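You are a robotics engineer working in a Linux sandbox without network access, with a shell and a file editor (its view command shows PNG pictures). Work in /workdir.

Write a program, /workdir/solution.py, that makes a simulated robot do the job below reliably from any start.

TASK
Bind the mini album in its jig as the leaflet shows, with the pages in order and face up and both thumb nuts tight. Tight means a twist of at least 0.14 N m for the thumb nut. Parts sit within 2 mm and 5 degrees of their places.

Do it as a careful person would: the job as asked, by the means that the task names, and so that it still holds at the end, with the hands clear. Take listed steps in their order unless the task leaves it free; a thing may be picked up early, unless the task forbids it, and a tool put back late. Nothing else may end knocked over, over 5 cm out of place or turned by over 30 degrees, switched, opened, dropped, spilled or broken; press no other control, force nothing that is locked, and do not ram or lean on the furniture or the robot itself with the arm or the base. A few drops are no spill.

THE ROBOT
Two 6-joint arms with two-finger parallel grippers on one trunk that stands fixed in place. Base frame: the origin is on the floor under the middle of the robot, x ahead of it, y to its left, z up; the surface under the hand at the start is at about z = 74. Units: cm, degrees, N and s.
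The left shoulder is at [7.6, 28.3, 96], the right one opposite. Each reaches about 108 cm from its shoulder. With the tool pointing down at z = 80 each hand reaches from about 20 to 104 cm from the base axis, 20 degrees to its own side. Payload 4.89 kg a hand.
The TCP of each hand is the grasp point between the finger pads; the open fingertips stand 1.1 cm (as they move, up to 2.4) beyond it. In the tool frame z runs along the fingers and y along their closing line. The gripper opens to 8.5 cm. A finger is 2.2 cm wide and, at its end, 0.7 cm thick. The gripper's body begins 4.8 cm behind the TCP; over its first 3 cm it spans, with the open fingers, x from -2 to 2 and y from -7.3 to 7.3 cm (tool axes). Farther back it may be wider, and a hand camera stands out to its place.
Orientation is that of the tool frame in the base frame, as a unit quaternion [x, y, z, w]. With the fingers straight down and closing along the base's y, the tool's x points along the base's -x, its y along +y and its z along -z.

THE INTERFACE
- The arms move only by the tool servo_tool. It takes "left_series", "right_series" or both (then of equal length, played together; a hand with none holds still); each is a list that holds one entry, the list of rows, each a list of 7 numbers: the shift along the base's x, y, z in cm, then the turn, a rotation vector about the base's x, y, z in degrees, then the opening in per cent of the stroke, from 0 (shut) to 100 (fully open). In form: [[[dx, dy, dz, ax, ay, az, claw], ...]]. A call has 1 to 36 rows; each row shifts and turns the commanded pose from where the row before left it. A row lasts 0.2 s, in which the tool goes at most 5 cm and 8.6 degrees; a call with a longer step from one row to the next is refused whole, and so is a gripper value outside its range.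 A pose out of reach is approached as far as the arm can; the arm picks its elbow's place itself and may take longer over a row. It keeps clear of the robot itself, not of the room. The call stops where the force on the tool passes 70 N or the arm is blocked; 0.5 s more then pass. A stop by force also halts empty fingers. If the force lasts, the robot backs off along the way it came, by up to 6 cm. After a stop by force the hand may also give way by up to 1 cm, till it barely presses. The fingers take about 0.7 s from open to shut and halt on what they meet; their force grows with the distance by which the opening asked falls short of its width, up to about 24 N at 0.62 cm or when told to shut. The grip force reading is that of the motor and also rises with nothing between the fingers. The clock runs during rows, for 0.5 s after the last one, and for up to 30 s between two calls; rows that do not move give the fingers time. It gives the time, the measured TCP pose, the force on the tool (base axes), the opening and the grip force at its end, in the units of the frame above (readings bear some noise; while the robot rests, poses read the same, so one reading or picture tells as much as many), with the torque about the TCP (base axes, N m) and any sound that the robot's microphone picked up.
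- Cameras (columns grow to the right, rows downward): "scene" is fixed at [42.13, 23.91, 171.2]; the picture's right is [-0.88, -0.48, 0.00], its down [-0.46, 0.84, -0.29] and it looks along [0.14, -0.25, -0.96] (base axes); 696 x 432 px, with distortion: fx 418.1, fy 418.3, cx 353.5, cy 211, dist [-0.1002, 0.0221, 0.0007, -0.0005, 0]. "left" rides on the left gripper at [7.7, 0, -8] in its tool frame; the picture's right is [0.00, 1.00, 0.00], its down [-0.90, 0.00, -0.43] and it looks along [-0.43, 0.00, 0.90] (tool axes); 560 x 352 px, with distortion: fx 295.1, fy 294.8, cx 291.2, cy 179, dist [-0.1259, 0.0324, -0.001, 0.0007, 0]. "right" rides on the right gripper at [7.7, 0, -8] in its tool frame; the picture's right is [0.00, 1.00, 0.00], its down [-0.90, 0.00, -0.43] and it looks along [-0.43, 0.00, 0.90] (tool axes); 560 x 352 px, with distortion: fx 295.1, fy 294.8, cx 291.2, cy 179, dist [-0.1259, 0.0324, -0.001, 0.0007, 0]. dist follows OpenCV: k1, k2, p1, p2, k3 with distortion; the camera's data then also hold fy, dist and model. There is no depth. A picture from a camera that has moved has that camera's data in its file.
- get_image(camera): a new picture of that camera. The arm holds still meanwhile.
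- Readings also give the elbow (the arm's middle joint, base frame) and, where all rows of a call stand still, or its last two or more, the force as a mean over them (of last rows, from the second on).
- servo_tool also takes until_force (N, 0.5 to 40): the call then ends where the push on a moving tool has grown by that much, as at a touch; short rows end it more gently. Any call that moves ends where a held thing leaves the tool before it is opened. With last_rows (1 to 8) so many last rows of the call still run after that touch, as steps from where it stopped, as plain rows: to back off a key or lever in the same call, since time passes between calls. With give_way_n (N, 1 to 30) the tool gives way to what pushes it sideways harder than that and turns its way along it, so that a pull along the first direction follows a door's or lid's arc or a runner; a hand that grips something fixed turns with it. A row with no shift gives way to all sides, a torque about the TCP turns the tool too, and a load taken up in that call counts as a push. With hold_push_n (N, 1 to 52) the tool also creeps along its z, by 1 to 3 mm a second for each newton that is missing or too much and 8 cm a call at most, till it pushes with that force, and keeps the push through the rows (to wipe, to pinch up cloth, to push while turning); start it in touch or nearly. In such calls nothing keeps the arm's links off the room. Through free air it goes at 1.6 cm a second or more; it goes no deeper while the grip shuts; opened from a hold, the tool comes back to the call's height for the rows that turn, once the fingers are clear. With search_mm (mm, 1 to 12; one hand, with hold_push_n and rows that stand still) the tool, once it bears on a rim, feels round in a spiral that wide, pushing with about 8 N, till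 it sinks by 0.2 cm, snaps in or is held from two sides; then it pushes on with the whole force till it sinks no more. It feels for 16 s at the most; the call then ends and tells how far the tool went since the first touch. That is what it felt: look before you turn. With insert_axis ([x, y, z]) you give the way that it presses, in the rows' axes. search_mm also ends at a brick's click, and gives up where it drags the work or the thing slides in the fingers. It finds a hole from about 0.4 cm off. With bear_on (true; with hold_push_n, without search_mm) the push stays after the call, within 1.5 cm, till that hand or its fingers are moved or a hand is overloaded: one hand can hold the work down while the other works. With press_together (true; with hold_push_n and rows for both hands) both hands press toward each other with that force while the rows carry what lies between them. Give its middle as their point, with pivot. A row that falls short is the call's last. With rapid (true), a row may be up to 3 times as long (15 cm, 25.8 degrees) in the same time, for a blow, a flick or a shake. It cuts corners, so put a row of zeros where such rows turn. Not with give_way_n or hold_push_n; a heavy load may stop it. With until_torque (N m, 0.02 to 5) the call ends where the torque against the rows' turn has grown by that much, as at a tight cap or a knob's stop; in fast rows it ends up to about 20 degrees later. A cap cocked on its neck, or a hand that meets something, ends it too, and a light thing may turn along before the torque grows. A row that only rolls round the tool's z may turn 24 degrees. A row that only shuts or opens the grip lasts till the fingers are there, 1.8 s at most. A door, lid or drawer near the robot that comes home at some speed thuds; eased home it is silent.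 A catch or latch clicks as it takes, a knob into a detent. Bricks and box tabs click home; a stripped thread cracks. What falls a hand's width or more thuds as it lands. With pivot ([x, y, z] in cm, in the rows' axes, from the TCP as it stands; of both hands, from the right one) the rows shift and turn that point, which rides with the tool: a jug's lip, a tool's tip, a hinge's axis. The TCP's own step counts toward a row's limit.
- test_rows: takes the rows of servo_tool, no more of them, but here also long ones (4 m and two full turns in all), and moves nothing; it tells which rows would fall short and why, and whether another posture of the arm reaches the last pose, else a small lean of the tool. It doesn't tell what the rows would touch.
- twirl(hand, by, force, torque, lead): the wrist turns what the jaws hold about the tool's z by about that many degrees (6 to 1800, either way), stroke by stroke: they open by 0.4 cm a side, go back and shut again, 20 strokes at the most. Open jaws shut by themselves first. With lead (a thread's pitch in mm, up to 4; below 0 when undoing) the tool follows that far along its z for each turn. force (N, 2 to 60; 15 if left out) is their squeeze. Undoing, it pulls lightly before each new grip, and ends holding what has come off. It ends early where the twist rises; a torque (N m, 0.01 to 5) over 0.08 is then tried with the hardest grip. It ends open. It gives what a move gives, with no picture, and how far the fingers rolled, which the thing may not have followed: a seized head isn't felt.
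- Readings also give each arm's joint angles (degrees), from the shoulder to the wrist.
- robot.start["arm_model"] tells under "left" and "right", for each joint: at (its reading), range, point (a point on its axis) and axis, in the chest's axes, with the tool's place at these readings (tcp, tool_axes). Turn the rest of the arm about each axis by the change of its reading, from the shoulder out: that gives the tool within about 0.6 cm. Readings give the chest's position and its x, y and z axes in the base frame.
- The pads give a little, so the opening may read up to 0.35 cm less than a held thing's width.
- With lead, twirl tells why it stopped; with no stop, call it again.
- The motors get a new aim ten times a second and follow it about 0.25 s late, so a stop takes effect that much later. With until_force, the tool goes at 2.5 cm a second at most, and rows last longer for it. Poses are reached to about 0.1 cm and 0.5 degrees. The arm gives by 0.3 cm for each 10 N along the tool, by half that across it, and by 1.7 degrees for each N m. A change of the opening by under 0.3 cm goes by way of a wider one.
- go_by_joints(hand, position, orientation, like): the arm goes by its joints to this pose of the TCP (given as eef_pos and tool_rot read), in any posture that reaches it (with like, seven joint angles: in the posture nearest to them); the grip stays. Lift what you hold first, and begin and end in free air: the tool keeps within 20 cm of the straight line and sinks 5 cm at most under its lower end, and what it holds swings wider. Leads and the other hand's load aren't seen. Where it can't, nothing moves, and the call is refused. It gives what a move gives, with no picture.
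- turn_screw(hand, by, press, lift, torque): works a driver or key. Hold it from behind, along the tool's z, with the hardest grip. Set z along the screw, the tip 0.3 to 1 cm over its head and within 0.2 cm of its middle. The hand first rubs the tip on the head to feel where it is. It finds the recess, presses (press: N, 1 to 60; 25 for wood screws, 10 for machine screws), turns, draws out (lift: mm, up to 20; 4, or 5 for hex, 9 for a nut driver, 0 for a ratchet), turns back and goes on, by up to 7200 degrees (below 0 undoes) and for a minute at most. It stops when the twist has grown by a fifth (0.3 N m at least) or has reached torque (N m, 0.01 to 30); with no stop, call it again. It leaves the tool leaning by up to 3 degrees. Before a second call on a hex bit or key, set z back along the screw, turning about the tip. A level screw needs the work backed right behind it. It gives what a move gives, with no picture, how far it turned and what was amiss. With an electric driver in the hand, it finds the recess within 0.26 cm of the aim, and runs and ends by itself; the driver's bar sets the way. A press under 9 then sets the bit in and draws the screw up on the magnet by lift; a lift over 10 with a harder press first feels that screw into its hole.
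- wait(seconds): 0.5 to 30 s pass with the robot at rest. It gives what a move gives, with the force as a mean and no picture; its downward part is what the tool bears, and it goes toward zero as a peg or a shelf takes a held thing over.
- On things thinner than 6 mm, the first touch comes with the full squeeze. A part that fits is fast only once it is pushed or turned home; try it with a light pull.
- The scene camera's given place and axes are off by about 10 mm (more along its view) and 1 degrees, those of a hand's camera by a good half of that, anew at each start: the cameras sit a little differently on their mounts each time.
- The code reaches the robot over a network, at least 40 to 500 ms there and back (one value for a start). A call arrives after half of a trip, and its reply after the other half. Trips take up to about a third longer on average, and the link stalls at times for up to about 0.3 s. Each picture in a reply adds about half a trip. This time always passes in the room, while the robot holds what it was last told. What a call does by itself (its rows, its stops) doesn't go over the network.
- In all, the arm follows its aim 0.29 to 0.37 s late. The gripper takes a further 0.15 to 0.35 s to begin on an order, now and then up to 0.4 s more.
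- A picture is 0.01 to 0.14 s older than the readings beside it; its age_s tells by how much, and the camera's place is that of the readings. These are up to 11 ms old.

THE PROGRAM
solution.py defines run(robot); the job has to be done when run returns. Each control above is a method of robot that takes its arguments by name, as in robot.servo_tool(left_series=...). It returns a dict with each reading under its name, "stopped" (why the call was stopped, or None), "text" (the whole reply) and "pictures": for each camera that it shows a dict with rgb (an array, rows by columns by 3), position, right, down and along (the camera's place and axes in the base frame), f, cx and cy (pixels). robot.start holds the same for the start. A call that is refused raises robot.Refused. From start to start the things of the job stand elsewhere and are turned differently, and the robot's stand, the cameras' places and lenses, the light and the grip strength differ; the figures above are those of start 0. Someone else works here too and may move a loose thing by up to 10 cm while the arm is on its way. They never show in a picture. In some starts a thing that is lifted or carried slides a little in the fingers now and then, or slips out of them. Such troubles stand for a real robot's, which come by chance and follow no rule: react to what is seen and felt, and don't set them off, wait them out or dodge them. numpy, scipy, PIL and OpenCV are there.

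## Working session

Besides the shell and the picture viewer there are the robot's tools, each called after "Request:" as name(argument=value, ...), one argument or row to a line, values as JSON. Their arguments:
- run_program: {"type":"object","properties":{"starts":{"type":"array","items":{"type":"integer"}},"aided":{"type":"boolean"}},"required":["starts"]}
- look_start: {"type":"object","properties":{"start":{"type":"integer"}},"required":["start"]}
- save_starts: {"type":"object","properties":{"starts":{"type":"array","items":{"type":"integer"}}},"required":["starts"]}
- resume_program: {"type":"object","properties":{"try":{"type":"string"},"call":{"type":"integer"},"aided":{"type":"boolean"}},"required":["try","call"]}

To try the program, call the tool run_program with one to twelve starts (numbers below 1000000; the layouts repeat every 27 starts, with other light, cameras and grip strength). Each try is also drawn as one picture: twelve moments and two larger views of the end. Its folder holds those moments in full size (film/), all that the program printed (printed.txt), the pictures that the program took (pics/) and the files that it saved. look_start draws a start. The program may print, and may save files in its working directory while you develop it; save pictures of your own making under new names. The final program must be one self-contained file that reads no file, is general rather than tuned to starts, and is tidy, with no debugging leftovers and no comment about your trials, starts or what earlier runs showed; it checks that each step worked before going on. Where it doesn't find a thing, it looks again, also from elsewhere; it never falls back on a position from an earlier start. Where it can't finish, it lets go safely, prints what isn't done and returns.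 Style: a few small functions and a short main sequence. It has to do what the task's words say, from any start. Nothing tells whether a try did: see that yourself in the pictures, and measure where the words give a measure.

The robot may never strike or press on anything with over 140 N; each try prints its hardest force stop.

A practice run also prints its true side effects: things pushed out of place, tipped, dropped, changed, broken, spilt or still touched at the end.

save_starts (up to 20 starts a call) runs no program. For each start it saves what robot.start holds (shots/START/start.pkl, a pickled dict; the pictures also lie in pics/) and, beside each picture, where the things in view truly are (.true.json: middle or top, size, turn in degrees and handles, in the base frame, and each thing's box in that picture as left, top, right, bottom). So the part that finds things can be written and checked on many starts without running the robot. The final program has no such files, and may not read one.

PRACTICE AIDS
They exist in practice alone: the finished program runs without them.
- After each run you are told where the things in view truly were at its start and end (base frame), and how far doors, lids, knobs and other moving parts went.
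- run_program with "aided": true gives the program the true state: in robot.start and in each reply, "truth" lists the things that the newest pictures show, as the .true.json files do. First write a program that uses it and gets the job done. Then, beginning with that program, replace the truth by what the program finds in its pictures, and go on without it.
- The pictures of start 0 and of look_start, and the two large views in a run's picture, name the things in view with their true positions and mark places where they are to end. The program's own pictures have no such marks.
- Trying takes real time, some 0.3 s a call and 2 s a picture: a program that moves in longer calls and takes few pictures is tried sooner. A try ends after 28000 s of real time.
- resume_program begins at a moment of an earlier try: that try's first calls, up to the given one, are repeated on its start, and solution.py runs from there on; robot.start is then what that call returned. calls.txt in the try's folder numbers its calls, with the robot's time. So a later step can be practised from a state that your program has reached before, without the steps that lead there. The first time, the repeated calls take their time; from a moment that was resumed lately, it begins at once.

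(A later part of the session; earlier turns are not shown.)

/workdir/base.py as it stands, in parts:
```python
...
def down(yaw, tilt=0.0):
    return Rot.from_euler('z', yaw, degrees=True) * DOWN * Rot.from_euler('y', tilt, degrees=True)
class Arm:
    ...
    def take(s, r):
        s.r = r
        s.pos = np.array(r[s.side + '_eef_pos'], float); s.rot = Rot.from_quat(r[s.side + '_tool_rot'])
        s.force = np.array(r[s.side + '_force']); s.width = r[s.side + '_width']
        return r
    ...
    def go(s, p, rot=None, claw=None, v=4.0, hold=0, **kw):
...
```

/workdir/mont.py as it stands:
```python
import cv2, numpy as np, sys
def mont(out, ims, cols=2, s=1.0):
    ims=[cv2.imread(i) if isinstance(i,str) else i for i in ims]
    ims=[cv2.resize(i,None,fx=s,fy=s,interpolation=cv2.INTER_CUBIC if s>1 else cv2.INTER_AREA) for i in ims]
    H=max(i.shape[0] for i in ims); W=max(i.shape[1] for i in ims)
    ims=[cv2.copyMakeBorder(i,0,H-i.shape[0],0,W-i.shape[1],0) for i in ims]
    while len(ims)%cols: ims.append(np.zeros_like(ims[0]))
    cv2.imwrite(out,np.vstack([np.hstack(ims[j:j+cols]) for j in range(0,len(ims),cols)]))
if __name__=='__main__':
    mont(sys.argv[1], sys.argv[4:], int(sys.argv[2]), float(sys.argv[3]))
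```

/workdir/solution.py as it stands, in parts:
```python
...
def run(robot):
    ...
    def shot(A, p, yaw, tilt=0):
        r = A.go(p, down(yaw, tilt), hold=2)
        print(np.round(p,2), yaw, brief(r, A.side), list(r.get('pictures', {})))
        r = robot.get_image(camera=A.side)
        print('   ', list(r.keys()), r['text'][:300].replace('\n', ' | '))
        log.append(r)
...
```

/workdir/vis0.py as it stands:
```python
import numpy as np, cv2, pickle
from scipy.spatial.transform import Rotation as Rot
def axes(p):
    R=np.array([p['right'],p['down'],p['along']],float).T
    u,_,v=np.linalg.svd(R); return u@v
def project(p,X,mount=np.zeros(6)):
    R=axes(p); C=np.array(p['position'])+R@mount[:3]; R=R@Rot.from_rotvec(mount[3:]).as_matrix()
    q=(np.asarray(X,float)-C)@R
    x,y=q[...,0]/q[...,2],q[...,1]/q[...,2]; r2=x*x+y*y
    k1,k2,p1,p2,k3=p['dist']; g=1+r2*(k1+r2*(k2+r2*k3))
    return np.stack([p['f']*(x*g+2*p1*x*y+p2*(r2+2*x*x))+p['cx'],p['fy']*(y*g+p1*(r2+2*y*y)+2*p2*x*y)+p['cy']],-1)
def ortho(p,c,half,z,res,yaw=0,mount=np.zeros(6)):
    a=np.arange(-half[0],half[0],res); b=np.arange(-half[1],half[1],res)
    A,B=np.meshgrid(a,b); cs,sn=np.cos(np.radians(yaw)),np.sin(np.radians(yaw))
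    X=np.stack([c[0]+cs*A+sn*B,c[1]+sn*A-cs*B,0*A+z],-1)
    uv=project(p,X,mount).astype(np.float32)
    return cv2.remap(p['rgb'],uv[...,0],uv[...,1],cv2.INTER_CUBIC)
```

View /workdir/my/a.png

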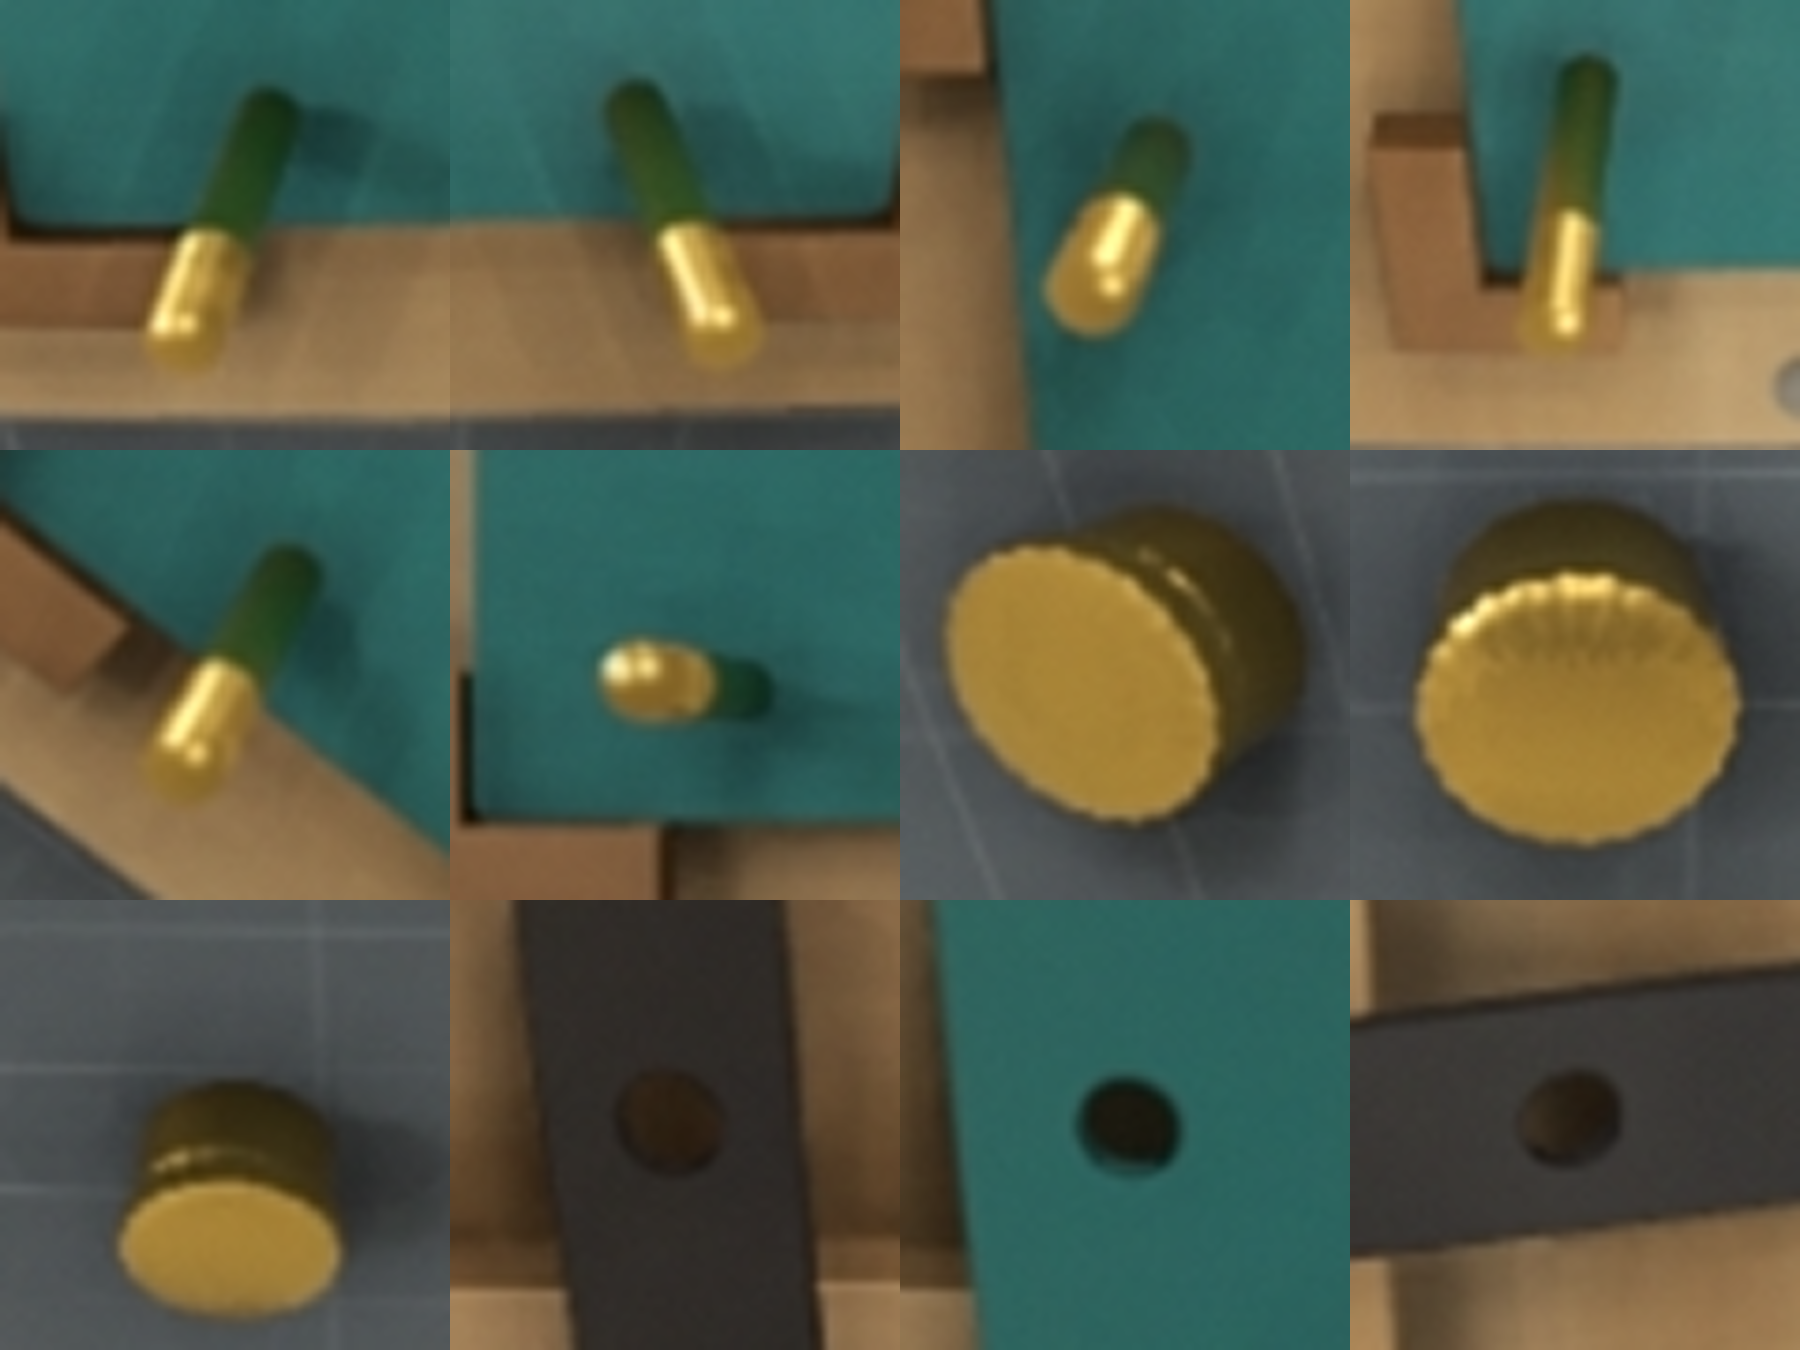

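```bash
cd /workdir; cat >> vis0.py <<'E'
from scipy.optimize import least_squares
from scipy.ndimage import map_coordinates, gaussian_filter1d
def T(x,y,z,yaw=0,p=0,r=0):
    M=np.eye(4); M[:3,:3]=Rot.from_euler('ZYX',[yaw,p,r],degrees=True).as_matrix(); M[:3,3]=x,y,z; return M
def app(M,X): return X@M[:3,:3].T+M[:3,3]
def rect(a,b,ma=0.4,mb=0.3,na=14,nb=7):
    P=[];N=[]
    for s in(-1,1):
        for u in np.linspace(-1,1,na): P.append([u*(a-ma),s*b,0]);N.append([0,s,0])
        for u in np.linspace(-1,1,nb): P.append([s*a,u*(b-mb),0]);N.append([s,0,0])
    return np.array(P,float),np.array(N,float)
def circ(c,r,sign,n=16):
    a=np.arange(n)*2*np.pi/n; N=np.stack([np.cos(a),np.sin(a),0*a],1)
    return np.array(c)+r*N, sign*N
def edges(p,M,P,N,mount,R,thick=0.3):
    X=app(M,P); n=N@M[:3,:3].T; t=np.cross(M[:3,2],n)
    uv=project(p,X,mount); tt=project(p,X+0.01*t,mount)-uv; nn=project(p,X+0.01*n,mount)-uv
    d=np.stack([tt[:,1],-tt[:,0]],1); d/=np.linalg.norm(d,axis=1)[:,None]; d*=np.sign((d*nn).sum(1))[:,None]
    wall=((project(p,X-thick*M[:3,2],mount)-uv)*d).sum(1)
    s=np.arange(-R-2,R+2.01,0.25)
    Q=uv[:,None]+s[None,:,None]*d[:,None]
    H,W=p['rgb'].shape[:2]
    ok=(wall<0.5)&(Q[...,0].min(1)>1)&(Q[...,0].max(1)<W-2)&(Q[...,1].min(1)>1)&(Q[...,1].max(1)<H-2)
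    im=p['rgb'].astype(np.float32)
    C=np.stack([map_coordinates(im[...,k],[Q[...,1],Q[...,0]],order=1,mode='nearest') for k in range(3)],-1)
    G=np.linalg.norm(gaussian_filter1d(C,3,axis=1,order=1),axis=2)*4
    G[:,:8]=0;G[:,-8:]=0
    k=G.argmax(1); i=np.arange(len(k)); a,b,c=G[i,k-1],G[i,k],G[i,k+1]
    off=s[k]+0.25*0.5*(a-c)/np.minimum(a-2*b+c,-1e-6)
    ok&=(b>3)&(a>0)&(c>0)
    return ok,uv+off[:,None]*d,d
E
cat > /tmp/d.py <<'E'
import sys; sys.path.insert(0,'/workdir')
from vis0 import *; from mont import mont
np.set_printoptions(precision=3,suppress=True,linewidth=150)
L=[list(r['pictures'].values())[0] for r in pickle.load(open('runs/003_start0/log.pkl','rb'))]
L=L[:11]
# name: pose, dims, views
O={'back':([66.1,-2,75.5,-90],[5.9,2.9],None,[0,1,2,3,4,10]),
   'cover':([63.4,-21.3,75.5,-83],[5.9,2.9],[4,1.85,.3],[0,8,10]),
   'red':([54.5,-22.5,75.4,-83],[5.6,2.6],[4,1.85,.3],[9,10]),
   's1':([71.9,-20.2,75.4,-83],[5.6,.75],[4,0,.3],[0,6,7,8,10]),
   's2':([77.1,-19.5,75.4,-83],[5.6,.75],[4,0,.3],[6,7,10])}
x0=np.r_[np.zeros(6),np.concatenate([o[0]+o[1]+(o[2] or [0,0,0]) for o in O.values()])]
def model(n,v):
    P,N=rect(v[4],v[5],*((2.2,1.9) if n=='back' else (.5,.35)))
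    if n!='back':
        for s in(-1,1):
            p,m=circ([s*v[6],v[7],0],v[8],-1); P=np.r_[P,p];N=np.r_[N,m]
    return T(*v[:4]),P,N
x=x0.copy()
for R,holes in ((14,0),(10,0),(6,0),(4,1),(3,1),(2,1),(2,1)):
    obs=[]
    for j,(n,o) in enumerate(O.items()):
        M,P,N=model(n,x[6+9*j:15+9*j])
        for i in o[3]:
            ok,q,d=edges(L[i],M,P,N,x[:6],R,0.3 if R<8 else 0)
            if not holes: ok[42:]=False
            obs.append((j,n,i,ok,q[ok],d[ok]))
    def res(x,split=False):
        r=[]
        ms=[model(n,x[6+9*j:15+9*j]) for j,n in enumerate(O)]
        for j,n,i,ok,q,d in obs:
            M,P,N=ms[j]
            r.append(((project(L[i],app(M,P[ok]),x[:6])-q)*d).sum(1))
        if split: return r
        w=np.r_[np.ones(3)*.1,np.ones(3)*1,np.ones(len(x)-6)*(0.3 if holes else 10)]
        return np.r_[np.concatenate(r),(x-x0)*w]
    x=least_squares(res,x,loss='cauchy',f_scale=R/6).x
    print(R,np.median(abs(res(x))))
print(x[:3],np.degrees(x[3:6]))
for j,n in enumerate(O): print(n,x[6+9*j:15+9*j])
for o,r in zip(obs,res(x,True)): print(o[1],o[2],len(r),np.round(np.median(abs(r)),2),np.round(np.median(r),2))
np.save('/tmp/mount.npy',x[:6])
mont('my/a.png',[ortho(L[i],[66.1,-2],[10,6],75.5,0.022,-90,x[:6])[...,::-1] for i in (1,4)],2)
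E
python3 /tmp/d.py; for f in 030 032 034 037; do cut -c1-45 runs/003_start0/pics/${f}_left.json; echo; done
```

```text
14 0.3369395344989027
10 0.27331276461301135
6 0.13770540783830304
4 0.11936945588992057
3 0.10924207878543105
2 0.10300532020203872
2 0.10150330199783544
[-0.047 -0.049  0.318] [ 0.15  -0.127  0.308]
back [ 66.167  -2.059  75.547 -89.927   5.904   2.897   0.      0.      0.   ]
cover [ 63.532 -21.363  75.581 -82.579   5.891   2.893   3.797   1.892   0.286]
red [ 54.823 -22.506  75.525 -82.536   5.6     2.37    4.295   2.015   0.405]
s1 [ 71.961 -20.259  75.513 -82.587   5.605   0.756   3.802  -0.013   0.31 ]
s2 [ 77.178 -19.577  75.517 -82.611   5.594   0.789   3.808   0.03    0.318]
back 0 28 0.2 0.19
back 1 28 0.08 0.02
back 2 35 0.07 -0.05
back 3 28 0.19 -0.16
back 4 42 0.08 0.03
back 10 34 0.11 0.1
cover 0 51 0.09 -0.03
cover 8 52 0.08 0.04
cover 10 64 0.08 -0.02
red 9 40 0.12 0.07
red 10 38 0.27 -0.22
s1 0 33 0.14 -0.06
s1 6 46 0.16 -0.04
s1 7 38 0.14 0.01
s1 8 24 0.09 0.07
s1 10 46 0.12 0.0
s2 6 41 0.15 0.01
s2 7 38 0.12 -0.01
s2 10 46 0.1 -0.0
{"position": [65.18, 27.09, 99.95], "right": 

{"position": [58.66, 29.11, 88.92], "right": 

{"position": [73.93, 24.64, 88.99], "right": 

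{"position": [65.85, 6.06, 90.06], "right": [
```

```bash
cd /workdir; cat > /tmp/e.py <<'E'
def run(robot):
    R = Arm(robot, 'right')
    log = []
    def pr(tag, r):
        print(tag, r['t'], R.pos, np.round(R.pos-R.cp,2), np.round((R.rot*R.cr.inv()).as_rotvec(degrees=True),2), 'F', r['right_force'], r.get('right_mean force'), 'w', r['right_width'], r['right_grasp_force'], r['stopped'])
        log.append((tag, r))
    def pic(tag):
        r = robot.get_image(camera='right'); log.append((tag, r)); p = r['pictures']['right']
        print('   cam', np.round(R.rot.inv().apply(p['position']-R.pos),2))
    pr('a', R.go([66, -12, 90], down(90))); pic('p')
    for k in range(2): pr('wait', R.take(robot.wait(seconds=0.5))); 
    pic('p')
    for d in ([.05,0,0],[.05,0,0],[-.05,0,0],[-.05,0,0],[0,.05,0],[0,.05,0],[0,-.1,0],[0,0,-2],[0,0,2]):
        pr(str(d), R.go(R.cp+d, hold=1))
    R.go([57, -8, 90], down(90))
    for claw in (100, 80, 62, 40, 18, 0):
        pr('above', R.go([57, -8, 77.2], claw=claw, hold=4))
        r = R.go([57, -8, 74.5], v=0.1, until_force=2)
        pr('touch %d' % claw, r)
        pr('wait', R.take(robot.wait(seconds=0.5)))
        if claw in (62, 0): pic('t')
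    print(r['text'])
    pr('up', R.go([57, -8, 82], claw=80))
    pr('over', R.go([54.55, -22.5, 82], down(97.4), hold=2))
    pickle.dump(log, open('log.pkl', 'wb'))
E
cat base.py /tmp/e.py > solution.py
```

```text
(no output)
```

Request:
run_program(
  starts=[0],
)

```text
start 0: the program ran to its end; ended at 54 s after 37 calls; force stops 0; side effects: none; picture: runs/004_start0/film.png
truly, at the start (base frame, cm): album page middle [54.5, -22.5, 75.4], turned -83.0 degrees; spacer strip middle [75.6, 15.8, 75.3], turned -106.0 degrees; album page middle [68.6, 17.9, 75.4], turned -106.0 degrees; spacer strip middle [71.9, -20.2, 75.3], turned -83.0 degrees; album page middle [52.5, 22.7, 75.4], turned -106.0 degrees; spacer strip middle [77.1, -19.5, 75.3], turned -83.0 degrees; album page middle [60.6, 20.3, 75.3], turned -106.0 degrees; album cover middle [63.4, -21.3, 75.3], turned -83.0 degrees; thumb nut middle [84.6, 25.1, 74.7], turned 131.0 degrees; thumb nut middle [79.4, -4.0, 74.7], turned -101.0 degrees; ribbed rest middle [65.4, -21.0, 74.6], turned -83.0 degrees; album back board middle [66.1, -2.0, 76.8], turned -90.0 degrees; ribbed rest middle [63.3, 19.5, 74.6], turned -106.0 degrees
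truly, at the end (base frame, cm): album page middle [54.5, -22.5, 75.4], turned -83.0 degrees; spacer strip middle [75.6, 15.8, 75.3], turned -106.0 degrees; album page middle [68.6, 17.9, 75.4], turned -106.0 degrees; spacer strip middle [71.9, -20.2, 75.3], turned -83.0 degrees; album page middle [52.5, 22.7, 75.4], turned -106.0 degrees; spacer strip middle [77.1, -19.5, 75.3], turned -83.0 degrees; album page middle [60.6, 20.3, 75.3], turned -106.0 degrees; album cover middle [63.4, -21.3, 75.3], turned -83.0 degrees; thumb nut middle [84.6, 25.1, 74.7], turned 131.0 degrees; thumb nut middle [79.4, -4.0, 74.7], turned -101.0 degrees; ribbed rest middle [65.4, -21.0, 74.6], turned -83.0 degrees; album back board middle [66.1, -2.0, 76.8], turned -90.0 degrees; ribbed rest middle [63.3, 19.5, 74.6], turned -106.0 degrees
 F [-0.2, -0.3, -0.9] None w 3.37 0.1 stopped in row 11 (right hand): the force on the tool changed by as much as was asked; the commanded pose now lies on the row's line, as far along as the tool got
wait 39.5 [56.93 -8.02 76.32] [0. 0. 0.] [ 0.08  0.08 -0.  ] F [0.2, -0.6, -0.8] [-0.14, 0.18, 0.5] w 3.37 0.0 None
above 41.1 [56.92 -8.01 77.25] [-0.08 -0.01  0.05] [ 0.08  0.08 -0.  ] F [-0.1, 0.5, 0.6] [-0.25, 0.11, 0.2] w 1.55 0.3 None
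touch 18 43.8 [56.96 -8.   76.42] [0. 0. 0.] [0. 0. 0.] F [-0.1, -0.6, -1.2] None w 1.55 0.1 stopped in row 10 (right hand): the force on the tool changed by as much as was asked; the commanded pose now lies on the row's line, as far along as the tool got
wait 44.9 [56.95 -7.99 76.42] [-0.01  0.01  0.  ] [ 0.08  0.08 -0.  ] F [0.3, -0.7, 0.0] [0.2, -0.21, 0.13] w 1.55 0.0 None
above 46.5 [57.1  -7.93 77.14] [ 0.1   0.07 -0.06] [ 0.08  0.08 -0.  ] F [0.2, 0.7, -0.4] [-0.14, -0.01, 0.32] w 0.01 19.3 None
touch 0 49.1 [57.12 -7.97 76.38] [0. 0. 0.] [0. 0. 0.] F [-0.1, -0.4, 0.4] None w 0.01 19.5 stopped in row 10 (right hand): the force on the tool changed by as much as was asked; the commanded pose now lies on the row's line, as far along as the tool got
wait 50.3 [57.12 -7.98 76.38] [ 0.   -0.01  0.  ] [0. 0. 0.] F [0.7, 0.5, 0.7] [-0.06, -0.26, 0.17] w 0.01 19.4 None
   cam [ 7.72 -0.05 -8.07]
t: 49.1
left_eef_pos: [45.33, 32.97, 102.38]
left_tool_rot: [0.0, 1.0, 0.0, 0.0]
left_force: [-0.9, 0.4, 0.5]
left_wrist_torque: [0.01, 0.02, -0.02]
left_width: 8.48
left_grasp_force: 0.0
left_joint angles: [-6.5, -13.1, 0.0, 119.1, 106.1, 90.0, -6.5]
left_elbow: [-3.54, 39.92, 137.47]
right_eef_pos: [57.12, -7.97, 76.38]
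right_tool_rot: [0.707, -0.707, -0.002, 0.001]
right_force: [-0.1, -0.4, 0.4]
right_wrist_torque: [0.02, -0.01, -0.01]
right_width: 0.01
right_grasp_force: 19.5
right_joint angles: [21.0, 35.5, 0.0, 104.3, 139.7, 89.9, -69.0]
right_elbow: [28.92, -32.44, 130.61]
right joints allow a turn about the tool's z of: [240.0, -100.0]
chest position: [-0.0, 0.01, 96.0]
chest axes: [[1.0, 0.0, 0.0], [0.0, 1.0, 0.0], [0.0, 0.0, 1.0]]
stopped in row 10 (right hand): the force on the tool changed by as much as was asked; the commanded pose now lies on the row's line, as far along as the tool got
up 52.1 [56.93 -7.9  81.94] [-0.07  0.1  -0.06] [ 0.16 -0.32 -0.  ] F [0.1, 0.1, -0.5] None w 6.82 0.0 None
over 54.0 [ 54.42 -22.35  82.14] [-0.13  0.15  0.14] [-0.15 -0.17 -0.27] F [0.1, 0.5, -0.2] [-0.13, -0.52, 0.35] w 6.82 0.0 None
```

```bash
cd /workdir; cat $(ls -d runs/* | tail -1)/printed.txt
```

```text
a 3.1 [ 66.02 -12.02  89.99] [ 0.02 -0.02 -0.01] [0.24 0.08 0.16] F [-0.2, -0.5, 0.2] None w 8.52 0.0 None
   cam [ 7.75 -0.07 -8.02]
wait 4.2 [ 66.   -12.03  89.99] [ 0.   -0.03 -0.01] [ 0.16 -0.    0.  ] F [0.1, 0.2, 0.6] [-0.1, 0.23, 0.04] w 8.52 0.0 None
wait 5.3 [ 66.   -12.03  89.99] [ 0.   -0.03 -0.01] [ 0.16 -0.    0.  ] F [0.2, -1.1, 0.5] [0.01, 0.09, 0.43] w 8.52 0.1 None
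   cam [ 7.75 -0.09 -8.01]
[0.05, 0, 0] 6.4 [ 66.1  -12.    89.96] [ 0.05  0.   -0.04] [ 0.16 -0.    0.  ] F [-0.6, -0.3, -0.6] None w 8.52 0.0 None
[0.05, 0, 0] 7.5 [ 66.1  -12.    89.97] [ 0.    0.   -0.03] [ 0.16 -0.    0.  ] F [-0.1, 0.3, -0.1] None w 8.52 0.1 None
[-0.05, 0, 0] 8.6 [ 66.1  -12.    89.97] [ 0.05  0.   -0.03] [ 0.16 -0.    0.  ] F [0.4, -0.1, 0.1] None w 8.52 0.1 None
[-0.05, 0, 0] 9.6 [ 66.01 -12.06  89.99] [ 0.01 -0.06 -0.01] [ 0.16 -0.    0.  ] F [-0.2, 0.0, 0.5] None w 8.52 0.2 None
[0, 0.05, 0] 10.7 [ 66.01 -12.06  89.98] [ 0.01 -0.11 -0.02] [ 0.16 -0.    0.  ] F [0.0, 0.0, 0.1] None w 8.52 0.0 None
[0, 0.05, 0] 11.8 [ 66.09 -12.    89.99] [ 0.09 -0.1  -0.01] [ 0.16 -0.    0.  ] F [0.1, -1.5, 0.1] None w 8.52 0.0 None
[0, -0.1, 0] 12.8 [ 66.   -12.04  89.98] [ 0.   -0.04 -0.02] [ 0.16 -0.    0.  ] F [0.9, -0.1, -0.7] None w 8.52 0.1 None
[0, 0, -2] 13.9 [ 65.98 -12.04  88.02] [-0.02 -0.04  0.02] [ 0.16 -0.    0.  ] F [-0.8, -0.1, -0.2] None w 8.52 0.0 None
[0, 0, 2] 15.0 [ 66.05 -12.14  90.01] [ 0.05 -0.14  0.01] [ 0.16 -0.    0.  ] F [0.7, 0.4, 0.0] None w 8.52 0.1 None
above 18.5 [56.87 -8.   77.08] [-0.13  0.   -0.12] [ 0.16 -0.    0.  ] F [0.0, -0.1, -0.1] [0.06, -0.08, -0.22] w 8.52 0.0 None
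touch 100 21.3 [57.04 -8.03 76.27] [0. 0. 0.] [0. 0. 0.] F [0.5, -0.4, 0.7] None w 8.52 0.0 stopped in row 11 (right hand): the force on the tool changed by as much as was asked; the commanded pose now lies on the row's line, as far along as the tool got
wait 22.4 [57.04 -8.03 76.28] [0.   0.   0.01] [0. 0. 0.] F [-0.2, -0.2, 0.6] [-0.46, -0.26, 0.41] w 8.52 0.0 None
above 24.0 [57.02 -8.   77.21] [0.02 0.   0.01] [0. 0. 0.] F [-0.3, 0.0, 0.4] [0.08, -0.15, 0.26] w 6.84 0.0 None
touch 80 26.8 [56.95 -7.94 76.29] [0. 0. 0.] [0. 0. 0.] F [-0.2, -0.1, 0.5] None w 6.84 0.0 stopped in row 11 (right hand): the force on the tool changed by as much as was asked; the commanded pose now lies on the row's line, as far along as the tool got
wait 27.9 [56.95 -7.94 76.3 ] [0.   0.   0.01] [0. 0. 0.] F [0.1, -0.6, -0.3] [0.09, -0.01, -0.26] w 6.84 0.1 None
above 29.5 [57.03 -8.11 77.23] [ 0.03 -0.11  0.03] [0. 0. 0.] F [0.1, -0.1, -0.7] [-0.28, 0.22, -0.04] w 5.31 0.0 None
touch 62 32.9 [57.13 -8.01 76.  ] [0. 0. 0.] [0. 0. 0.] F [-0.2, 0.0, 0.4] None w 5.31 0.1 stopped in row 14 (right hand): the force on the tool changed by as much as was asked; the commanded pose now lies on the row's line, as far along as the tool got
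wait 34.0 [57.13 -8.01 76.  ] [0. 0. 0.] [0. 0. 0.] F [-0.1, -0.3, 0.0] [-0.22, -0.26, 0.33] w 5.31 0.0 None
   cam [ 7.75 -0.08 -8.08]
above 35.7 [56.89 -7.99 77.18] [-0.11  0.01 -0.02] [-0.08  0.24  0.  ] F [-0.2, -0.1, 0.0] [0.0, -0.09, 0.12] w 3.37 0.0 None
touch 40 38.4 [56.93 -8.02 76.32] [0. 0. 0.] [0. 0. 0.] F [-0.2, -0.3, -0.9] None w 3.37 0.1 stopped in row 11 (right hand): the force on the tool changed by as much as was asked; the commanded pose now lies on the row's line, as far along as the tool got
wait 39.5 [56.93 -8.02 76.32] [0. 0. 0.] [ 0.08  0.08 -0.  ] F [0.2, -0.6, -0.8] [-0.14, 0.18, 0.5] w 3.37 0.0 None
above 41.1 [56.92 -8.01 77.25] [-0.08 -0.01  0.05] [ 0.08  0.08 -0.  ] F [-0.1, 0.5, 0.6] [-0.25, 0.11, 0.2] w 1.55 0.3 None
touch 18 43.8 [56.96 -8.   76.42] [0. 0. 0.] [0. 0. 0.] F [-0.1, -0.6, -1.2] None w 1.55 0.1 stopped in row 10 (right hand): the force on the tool changed by as much as was asked; the commanded pose now lies on the row's line, as far along as the tool got
wait 44.9 [56.95 -7.99 76.42] [-0.01  0.01  0.  ] [ 0.08  0.08 -0.  ] F [0.3, -0.7, 0.0] [0.2, -0.21, 0.13] w 1.55 0.0 None
above 46.5 [57.1  -7.93 77.14] [ 0.1   0.07 -0.06] [ 0.08  0.08 -0.  ] F [0.2, 0.7, -0.4] [-0.14, -0.01, 0.32] w 0.01 19.3 None
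touch 0 49.1 [57.12 -7.97 76.38] [0. 0. 0.] [0. 0. 0.] F [-0.1, -0.4, 0.4] None w 0.01 19.5 stopped in row 10 (right hand): the force on the tool changed by as much as was asked; the commanded pose now lies on the row's line, as far along as the tool got
wait 50.3 [57.12 -7.98 76.38] [ 0.   -0.01  0.  ] [0. 0. 0.] F [0.7, 0.5, 0.7] [-0.06, -0.26, 0.17] w 0.01 19.4 None
   cam [ 7.72 -0.05 -8.07]
t: 49.1
left_eef_pos: [45.33, 32.97, 102.38]
left_tool_rot: [0.0, 1.0, 0.0, 0.0]
left_force: [-0.9, 0.4, 0.5]
left_wrist_torque: [0.01, 0.02, -0.02]
left_width: 8.48
left_grasp_force: 0.0
left_joint angles: [-6.5, -13.1, 0.0, 119.1, 106.1, 90.0, -6.5]
left_elbow: [-3.54, 39.92, 137.47]
right_eef_pos: [57.12, -7.97, 76.38]
right_tool_rot: [0.707, -0.707, -0.002, 0.001]
right_force: [-0.1, -0.4, 0.4]
right_wrist_torque: [0.02, -0.01, -0.01]
right_width: 0.01
right_grasp_force: 19.5
right_joint angles: [21.0, 35.5, 0.0, 104.3, 139.7, 89.9, -69.0]
right_elbow: [28.92, -32.44, 130.61]
right joints allow a turn about the tool's z of: [240.0, -100.0]
chest position: [-0.0, 0.01, 96.0]
chest axes: [[1.0, 0.0, 0.0], [0.0, 1.0, 0.0], [0.0, 0.0, 1.0]]
stopped in row 10 (right hand): the force on the tool changed by as much as was asked; the commanded pose now lies on the row's line, as far along as the tool got
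up 52.1 [56.93 -7.9  81.94] [-0.07  0.1  -0.06] [ 0.16 -0.32 -0.  ] F [0.1, 0.1, -0.5] None w 6.82 0.0 None
over 54.0 [ 54.42 -22.35  82.14] [-0.13  0.15  0.14] [-0.15 -0.17 -0.27] F [0.1, 0.5, -0.2] [-0.13, -0.52, 0.35] w 6.82 0.0 None
```

```bash
cd /workdir
cat > /tmp/f.py <<'E'
import sys,json; sys.path.insert(0,'/workdir')
from vis0 import *
import matplotlib
E
cat > /tmp/f.py <<'E'
import sys,json; sys.path.insert(0,'/workdir')
from vis0 import *
from collections import defaultdict
np.set_printoptions(precision=2,suppress=True,linewidth=150)
TR={}
for i in range(40):
    for c in ('scene','left','right'):
        for o in json.load(open(f'shots/{i}/pics/000_{c}.true.json'))['things']: TR.setdefault(i%27,{})[(o['name'],tuple(o['centre']))]=o
truth={}
for k,v in TR.items():
    d={}
    pg=sorted([o for o in v.values() if o['name']=='album page' and o['centre'][1]>0],key=lambda o:o['centre'][0])
    for n,o in zip(('blue','pink','yellow'),pg): d[n]=[o]
    d['red']=[o for o in v.values() if o['name']=='album page' and o['centre'][1]<0]
    for n,m in(('cover','album cover'),('back','album back board'),('spacer','spacer strip'),('nut','thumb nut'),('rest','ribbed rest')): d[n]=[o for o in v.values() if o['name']==m]
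    truth[k]=d
pickle.dump(truth,open('truth.pkl','wb'))
S=defaultdict(list)
for i in range(40):
    s=pickle.load(open(f'shots/{i}/start.pkl','rb')); d=truth[i%27]
    for c,p in s['pictures'].items():
        if not d['back']: continue
        b=d['back'][0]['centre']
        hsv=cv2.cvtColor(p['rgb'].astype(np.float32)/255,cv2.COLOR_RGB2HSV)
        def patch(c,half,yaw,z=75.4):
            uv=project(p,[*c[:2],z])
            if not(10<uv[0]<p['rgb'].shape[1]-10 and 10<uv[1]<p['rgb'].shape[0]-10): return None
            return ortho(p,c,half,z,.15,yaw).reshape(-1,3).astype(np.float32)
        m=patch([b[0]-10,b[1]],[4,6],0,74)
        if m is None: continue
        m=np.median(m,0)
        if m.max()<35 or m[0]>m[2]*1.25: continue
        S['mat'].append(np.r_[m/m[1],m[1]])
        for n,(lo,hi,smin) in dict(red=(340,375,.45),blue=(200,250,.45),pink=(320,375,.2),yellow=(35,65,.6),cover=(145,200,.35),back=(145,200,.35),nut=(35,60,.55),rest=(15,45,.25)).items():
            for o in d[n]:
                q=patch(o['centre'],[6,3] if n!='nut' else [1.5,1.5],o['yaw'])
                if q is None: continue
                q=q*(np.array([.9,1,1.1])*m[1]/m)
                h=cv2.cvtColor((q/255).astype(np.float32)[None],cv2.COLOR_RGB2HSV)[0]
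                H=np.where(h[:,0]<hi-360,h[:,0]+360,h[:,0]); k=(H>lo)&(H<hi)&(h[:,1]>smin)
                if k.mean()>.2: S[n].append([np.median(H[k]),np.median(h[k,1]),np.median(h[k,2])*255/m[1]])
for n,v in S.items(): print(n,len(v),*np.percentile(v,[0,3,50,97,100],axis=0).T)
E
python3 /tmp/f.py
```

```text
mat 104 [0.84 0.87 0.94 1.   1.06] [1. 1. 1. 1. 1.] [0.97 0.99 1.04 1.13 1.16] [ 83.    97.   119.   155.73 170.  ]
red 71 [362.6  362.7  363.44 364.34 364.58] [0.61 0.62 0.65 0.67 0.68] [1.12 1.19 1.34 1.56 1.77]
blue 76 [220.46 220.63 221.16 221.63 221.78] [0.57 0.57 0.59 0.61 0.63] [0.96 0.97 1.14 1.26 1.36]
pink 86 [341.14 343.27 346.44 349.4  349.58] [0.22 0.24 0.26 0.28 0.3 ] [1.38 1.46 1.62 1.82 1.97]
yellow 78 [45.35 45.84 46.87 49.44 50.97] [0.64 0.65 0.68 0.69 0.7 ] [1.35 1.38 1.63 1.77 1.8 ]
cover 79 [177.39 178.87 181.04 182.35 182.54] [0.5  0.51 0.54 0.56 0.57] [0.85 0.87 1.05 1.28 1.36]
back 102 [180.18 180.87 181.89 182.83 183.17] [0.54 0.55 0.56 0.57 0.57] [0.98 1.07 1.11 1.15 1.21]
nut 64 [41.72 42.33 43.63 45.1  47.37] [0.58 0.59 0.61 0.63 0.64] [0.82 1.18 1.39 1.51 1.55]
rest 142 [32.73 33.59 35.25 37.04 37.29] [0.33 0.34 0.38 0.41 0.43] [0.94 1.06 1.22 1.42 1.52]
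```

```bash
cd /workdir; python3 mont.py my/a.png 4 0.8 $(for i in 5 6 12 17 19 21 25 27 31 33 36 38; do echo shots/$i/pics/000_left.png shots/$i/pics/000_right.png; done)
```

```text
(no output)
```

View /workdir/my/a.png

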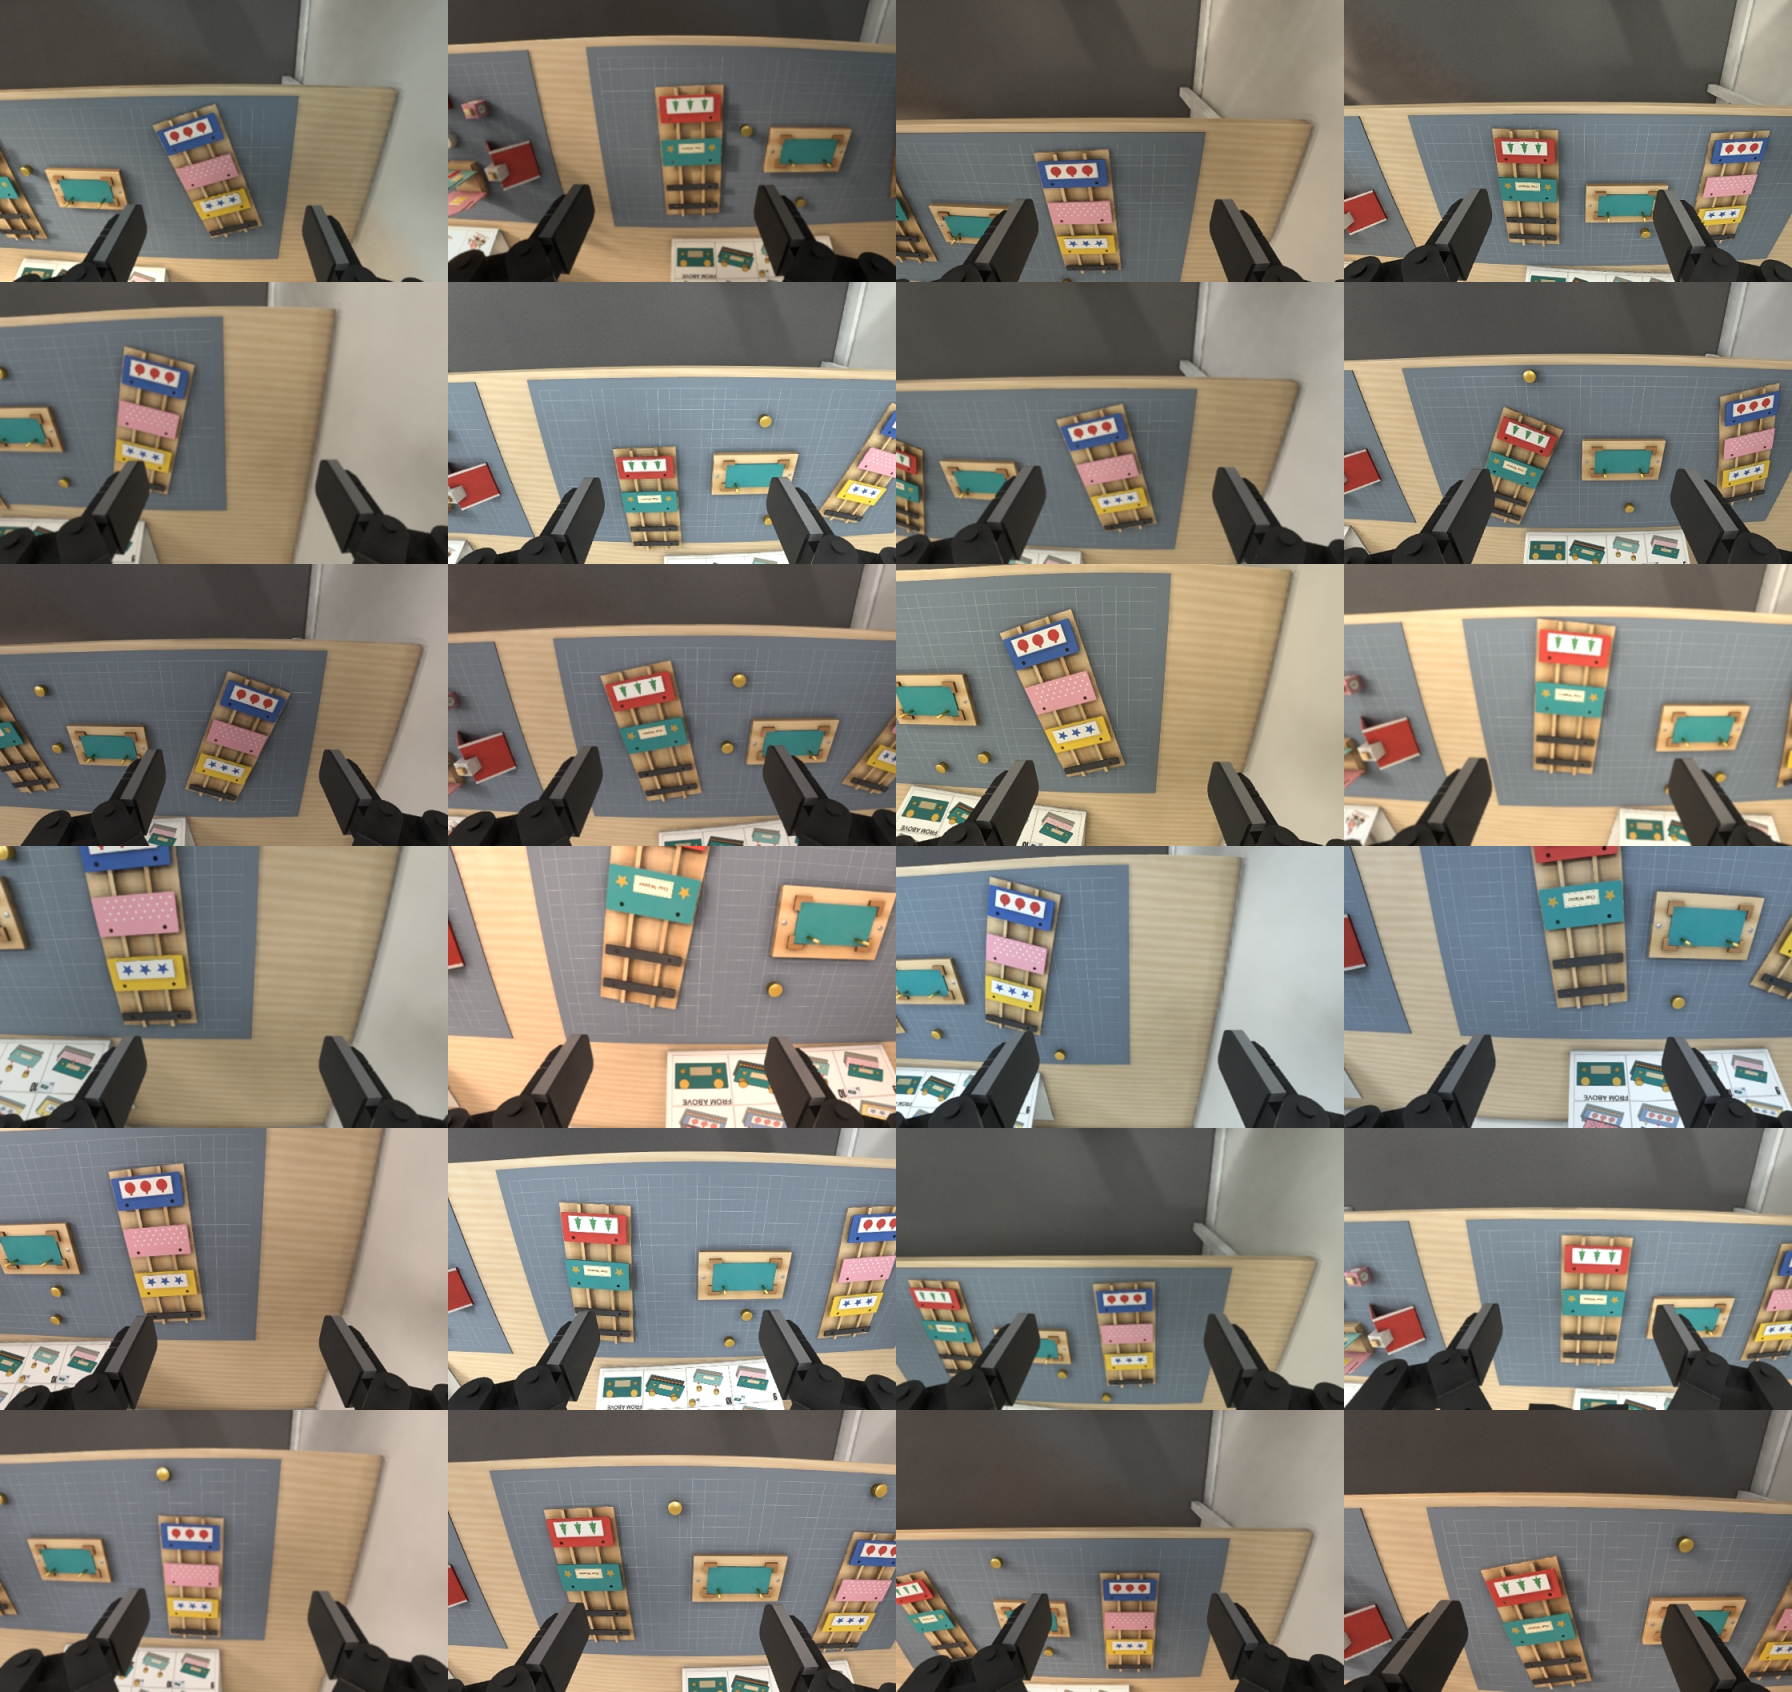

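```bash
cd /workdir; cat > /tmp/f.py <<'E'
import sys,json; sys.path.insert(0,'/workdir')
from vis0 import *
np.set_printoptions(precision=2,suppress=True,linewidth=170)
for i in list(range(8))+[25,31,33]:
    s=pickle.load(open(f'shots/{i}/start.pkl','rb'))
    o=[]
    for h in('left','right'):
        p=s['pictures'][h]; R=Rot.from_quat(s[h+'_tool_rot'])
        m=s['arm_model'][h]; ch=np.array(s['chest position'])+np.array(m['tcp'])@np.array(s['chest axes'])
        o+=[R.inv().apply(p['position']-s[h+'_eef_pos']), R.inv().apply(p['along']), round(p['cx']),round(p['cy']),ch-s[h+'_eef_pos']]
    print(i,*o, s['left_tool_rot'])
from mont import mont
L=[list(r['pictures'].values())[0] for r in pickle.load(open('runs/003_start0/log.pkl','rb'))]
m=np.load('/tmp/mount.npy')
def grid(im,res):
    im=im[...,::-1].copy(); H,W=im.shape[:2]
    for k in range(-20,21):
        x=int(W/2+k/res); y=int(H/2+k/res); c=(255,255,255) if k else (0,0,255)
        im[::6,x:x+1]=c if 0<=x<W else im[::6,x:x+1]
        if 0<=y<H: im[y,::6]=c
    return im
mont('my/a.png',[grid(ortho(L[4],[66.167,-2.059],[10,6],75.3,0.025,-90,m),.025),grid(ortho(L[8],[63.53,-21.36],[10,6],75.58,0.025,-82.6,m),.025),grid(ortho(L[9],[54.6,-22.52],[10,6],75.8,0.025,-82.6,m),.025),grid(ortho(L[7],[74.5,-19.9],[10,6],75.26,0.025,-82.6,m),.025)],2)
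E
python3 /tmp/f.py
```

```text
0 [ 7.59  0.1  -7.97] [-0.43 -0.    0.9 ] 291 179 [-0.    0.01 -0.02] [ 7.64 -0.03 -8.03] [-0.43 -0.    0.9 ] 291 179 [-0.01  0.01  0.  ] [0.0, 1.0, 0.0, 0.0]
1 [ 7.74 -0.2  -8.03] [-0.43 -0.    0.9 ] 291 179 [-0.    0.01  0.01] [ 7.81  0.01 -8.07] [-0.43  0.    0.9 ] 291 179 [-0.01  0.01  0.01] [0.0, 1.0, 0.0, 0.0]
2 [ 7.7  -0.14 -7.99] [-0.43  0.    0.9 ] 291 179 [-0.03 -0.   -0.01] [ 7.77 -0.03 -8.04] [-0.43  0.    0.9 ] 291 179 [-0.02  0.01 -0.01] [0.0, 1.0, 0.0, 0.0]
3 [ 7.51 -0.02 -7.99] [-0.43 -0.    0.9 ] 291 179 [-0.   -0.    0.01] [ 7.68 -0.1  -8.07] [-0.43 -0.    0.9 ] 291 179 [-0.01 -0.01  0.02] [0.0, 1.0, 0.0, 0.0]
4 [ 7.58  0.13 -8.01] [-0.43 -0.    0.9 ] 291 179 [-0.   -0.01  0.  ] [ 7.6  -0.08 -8.07] [-0.43 -0.    0.9 ] 291 179 [-0.   -0.02  0.02] [0.0, 1.0, 0.0, 0.0]
5 [ 7.9   0.08 -8.01] [-0.43 -0.    0.9 ] 291 179 [ 0.01  0.02 -0.01] [ 7.7   0.1  -8.09] [-0.43 -0.    0.9 ] 291 179 [0.   0.01 0.01] [0.0, 1.0, 0.0, 0.0]
6 [ 7.49 -0.07 -8.  ] [-0.43  0.    0.9 ] 291 179 [ 0.01 -0.01 -0.02] [ 7.7  -0.11 -8.07] [-0.43 -0.    0.9 ] 291 179 [ 0.01 -0.02  0.01] [0.0, 1.0, 0.0, 0.0]
7 [ 7.58  0.09 -8.02] [-0.43  0.    0.9 ] 291 179 [-0.    0.02  0.02] [ 7.61 -0.02 -8.03] [-0.43 -0.    0.9 ] 291 179 [ 0.02  0.01 -0.01] [0.0, 1.0, 0.0, 0.0]
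25 [ 7.55  0.11 -8.01] [-0.43 -0.    0.9 ] 291 179 [ 0.02  0.03 -0.02] [ 7.62 -0.07 -8.06] [-0.43 -0.    0.9 ] 291 179 [ 0.02 -0.    0.01] [0.0, 1.0, 0.0, 0.0]
31 [ 7.82 -0.07 -8.02] [-0.43  0.    0.9 ] 291 179 [0.01 0.02 0.  ] [ 7.75  0.04 -8.06] [-0.43  0.    0.9 ] 291 179 [ 0.04 -0.03  0.  ] [0.0, 1.0, 0.0, 0.0]
33 [ 7.61  0.14 -8.  ] [-0.43 -0.    0.9 ] 291 179 [0.03 0.01 0.  ] [ 7.52 -0.03 -7.78] [-0.43 -0.    0.9 ] 291 179 [-0.   -0.03  0.  ] [0.0, 1.0, 0.0, 0.0]
```

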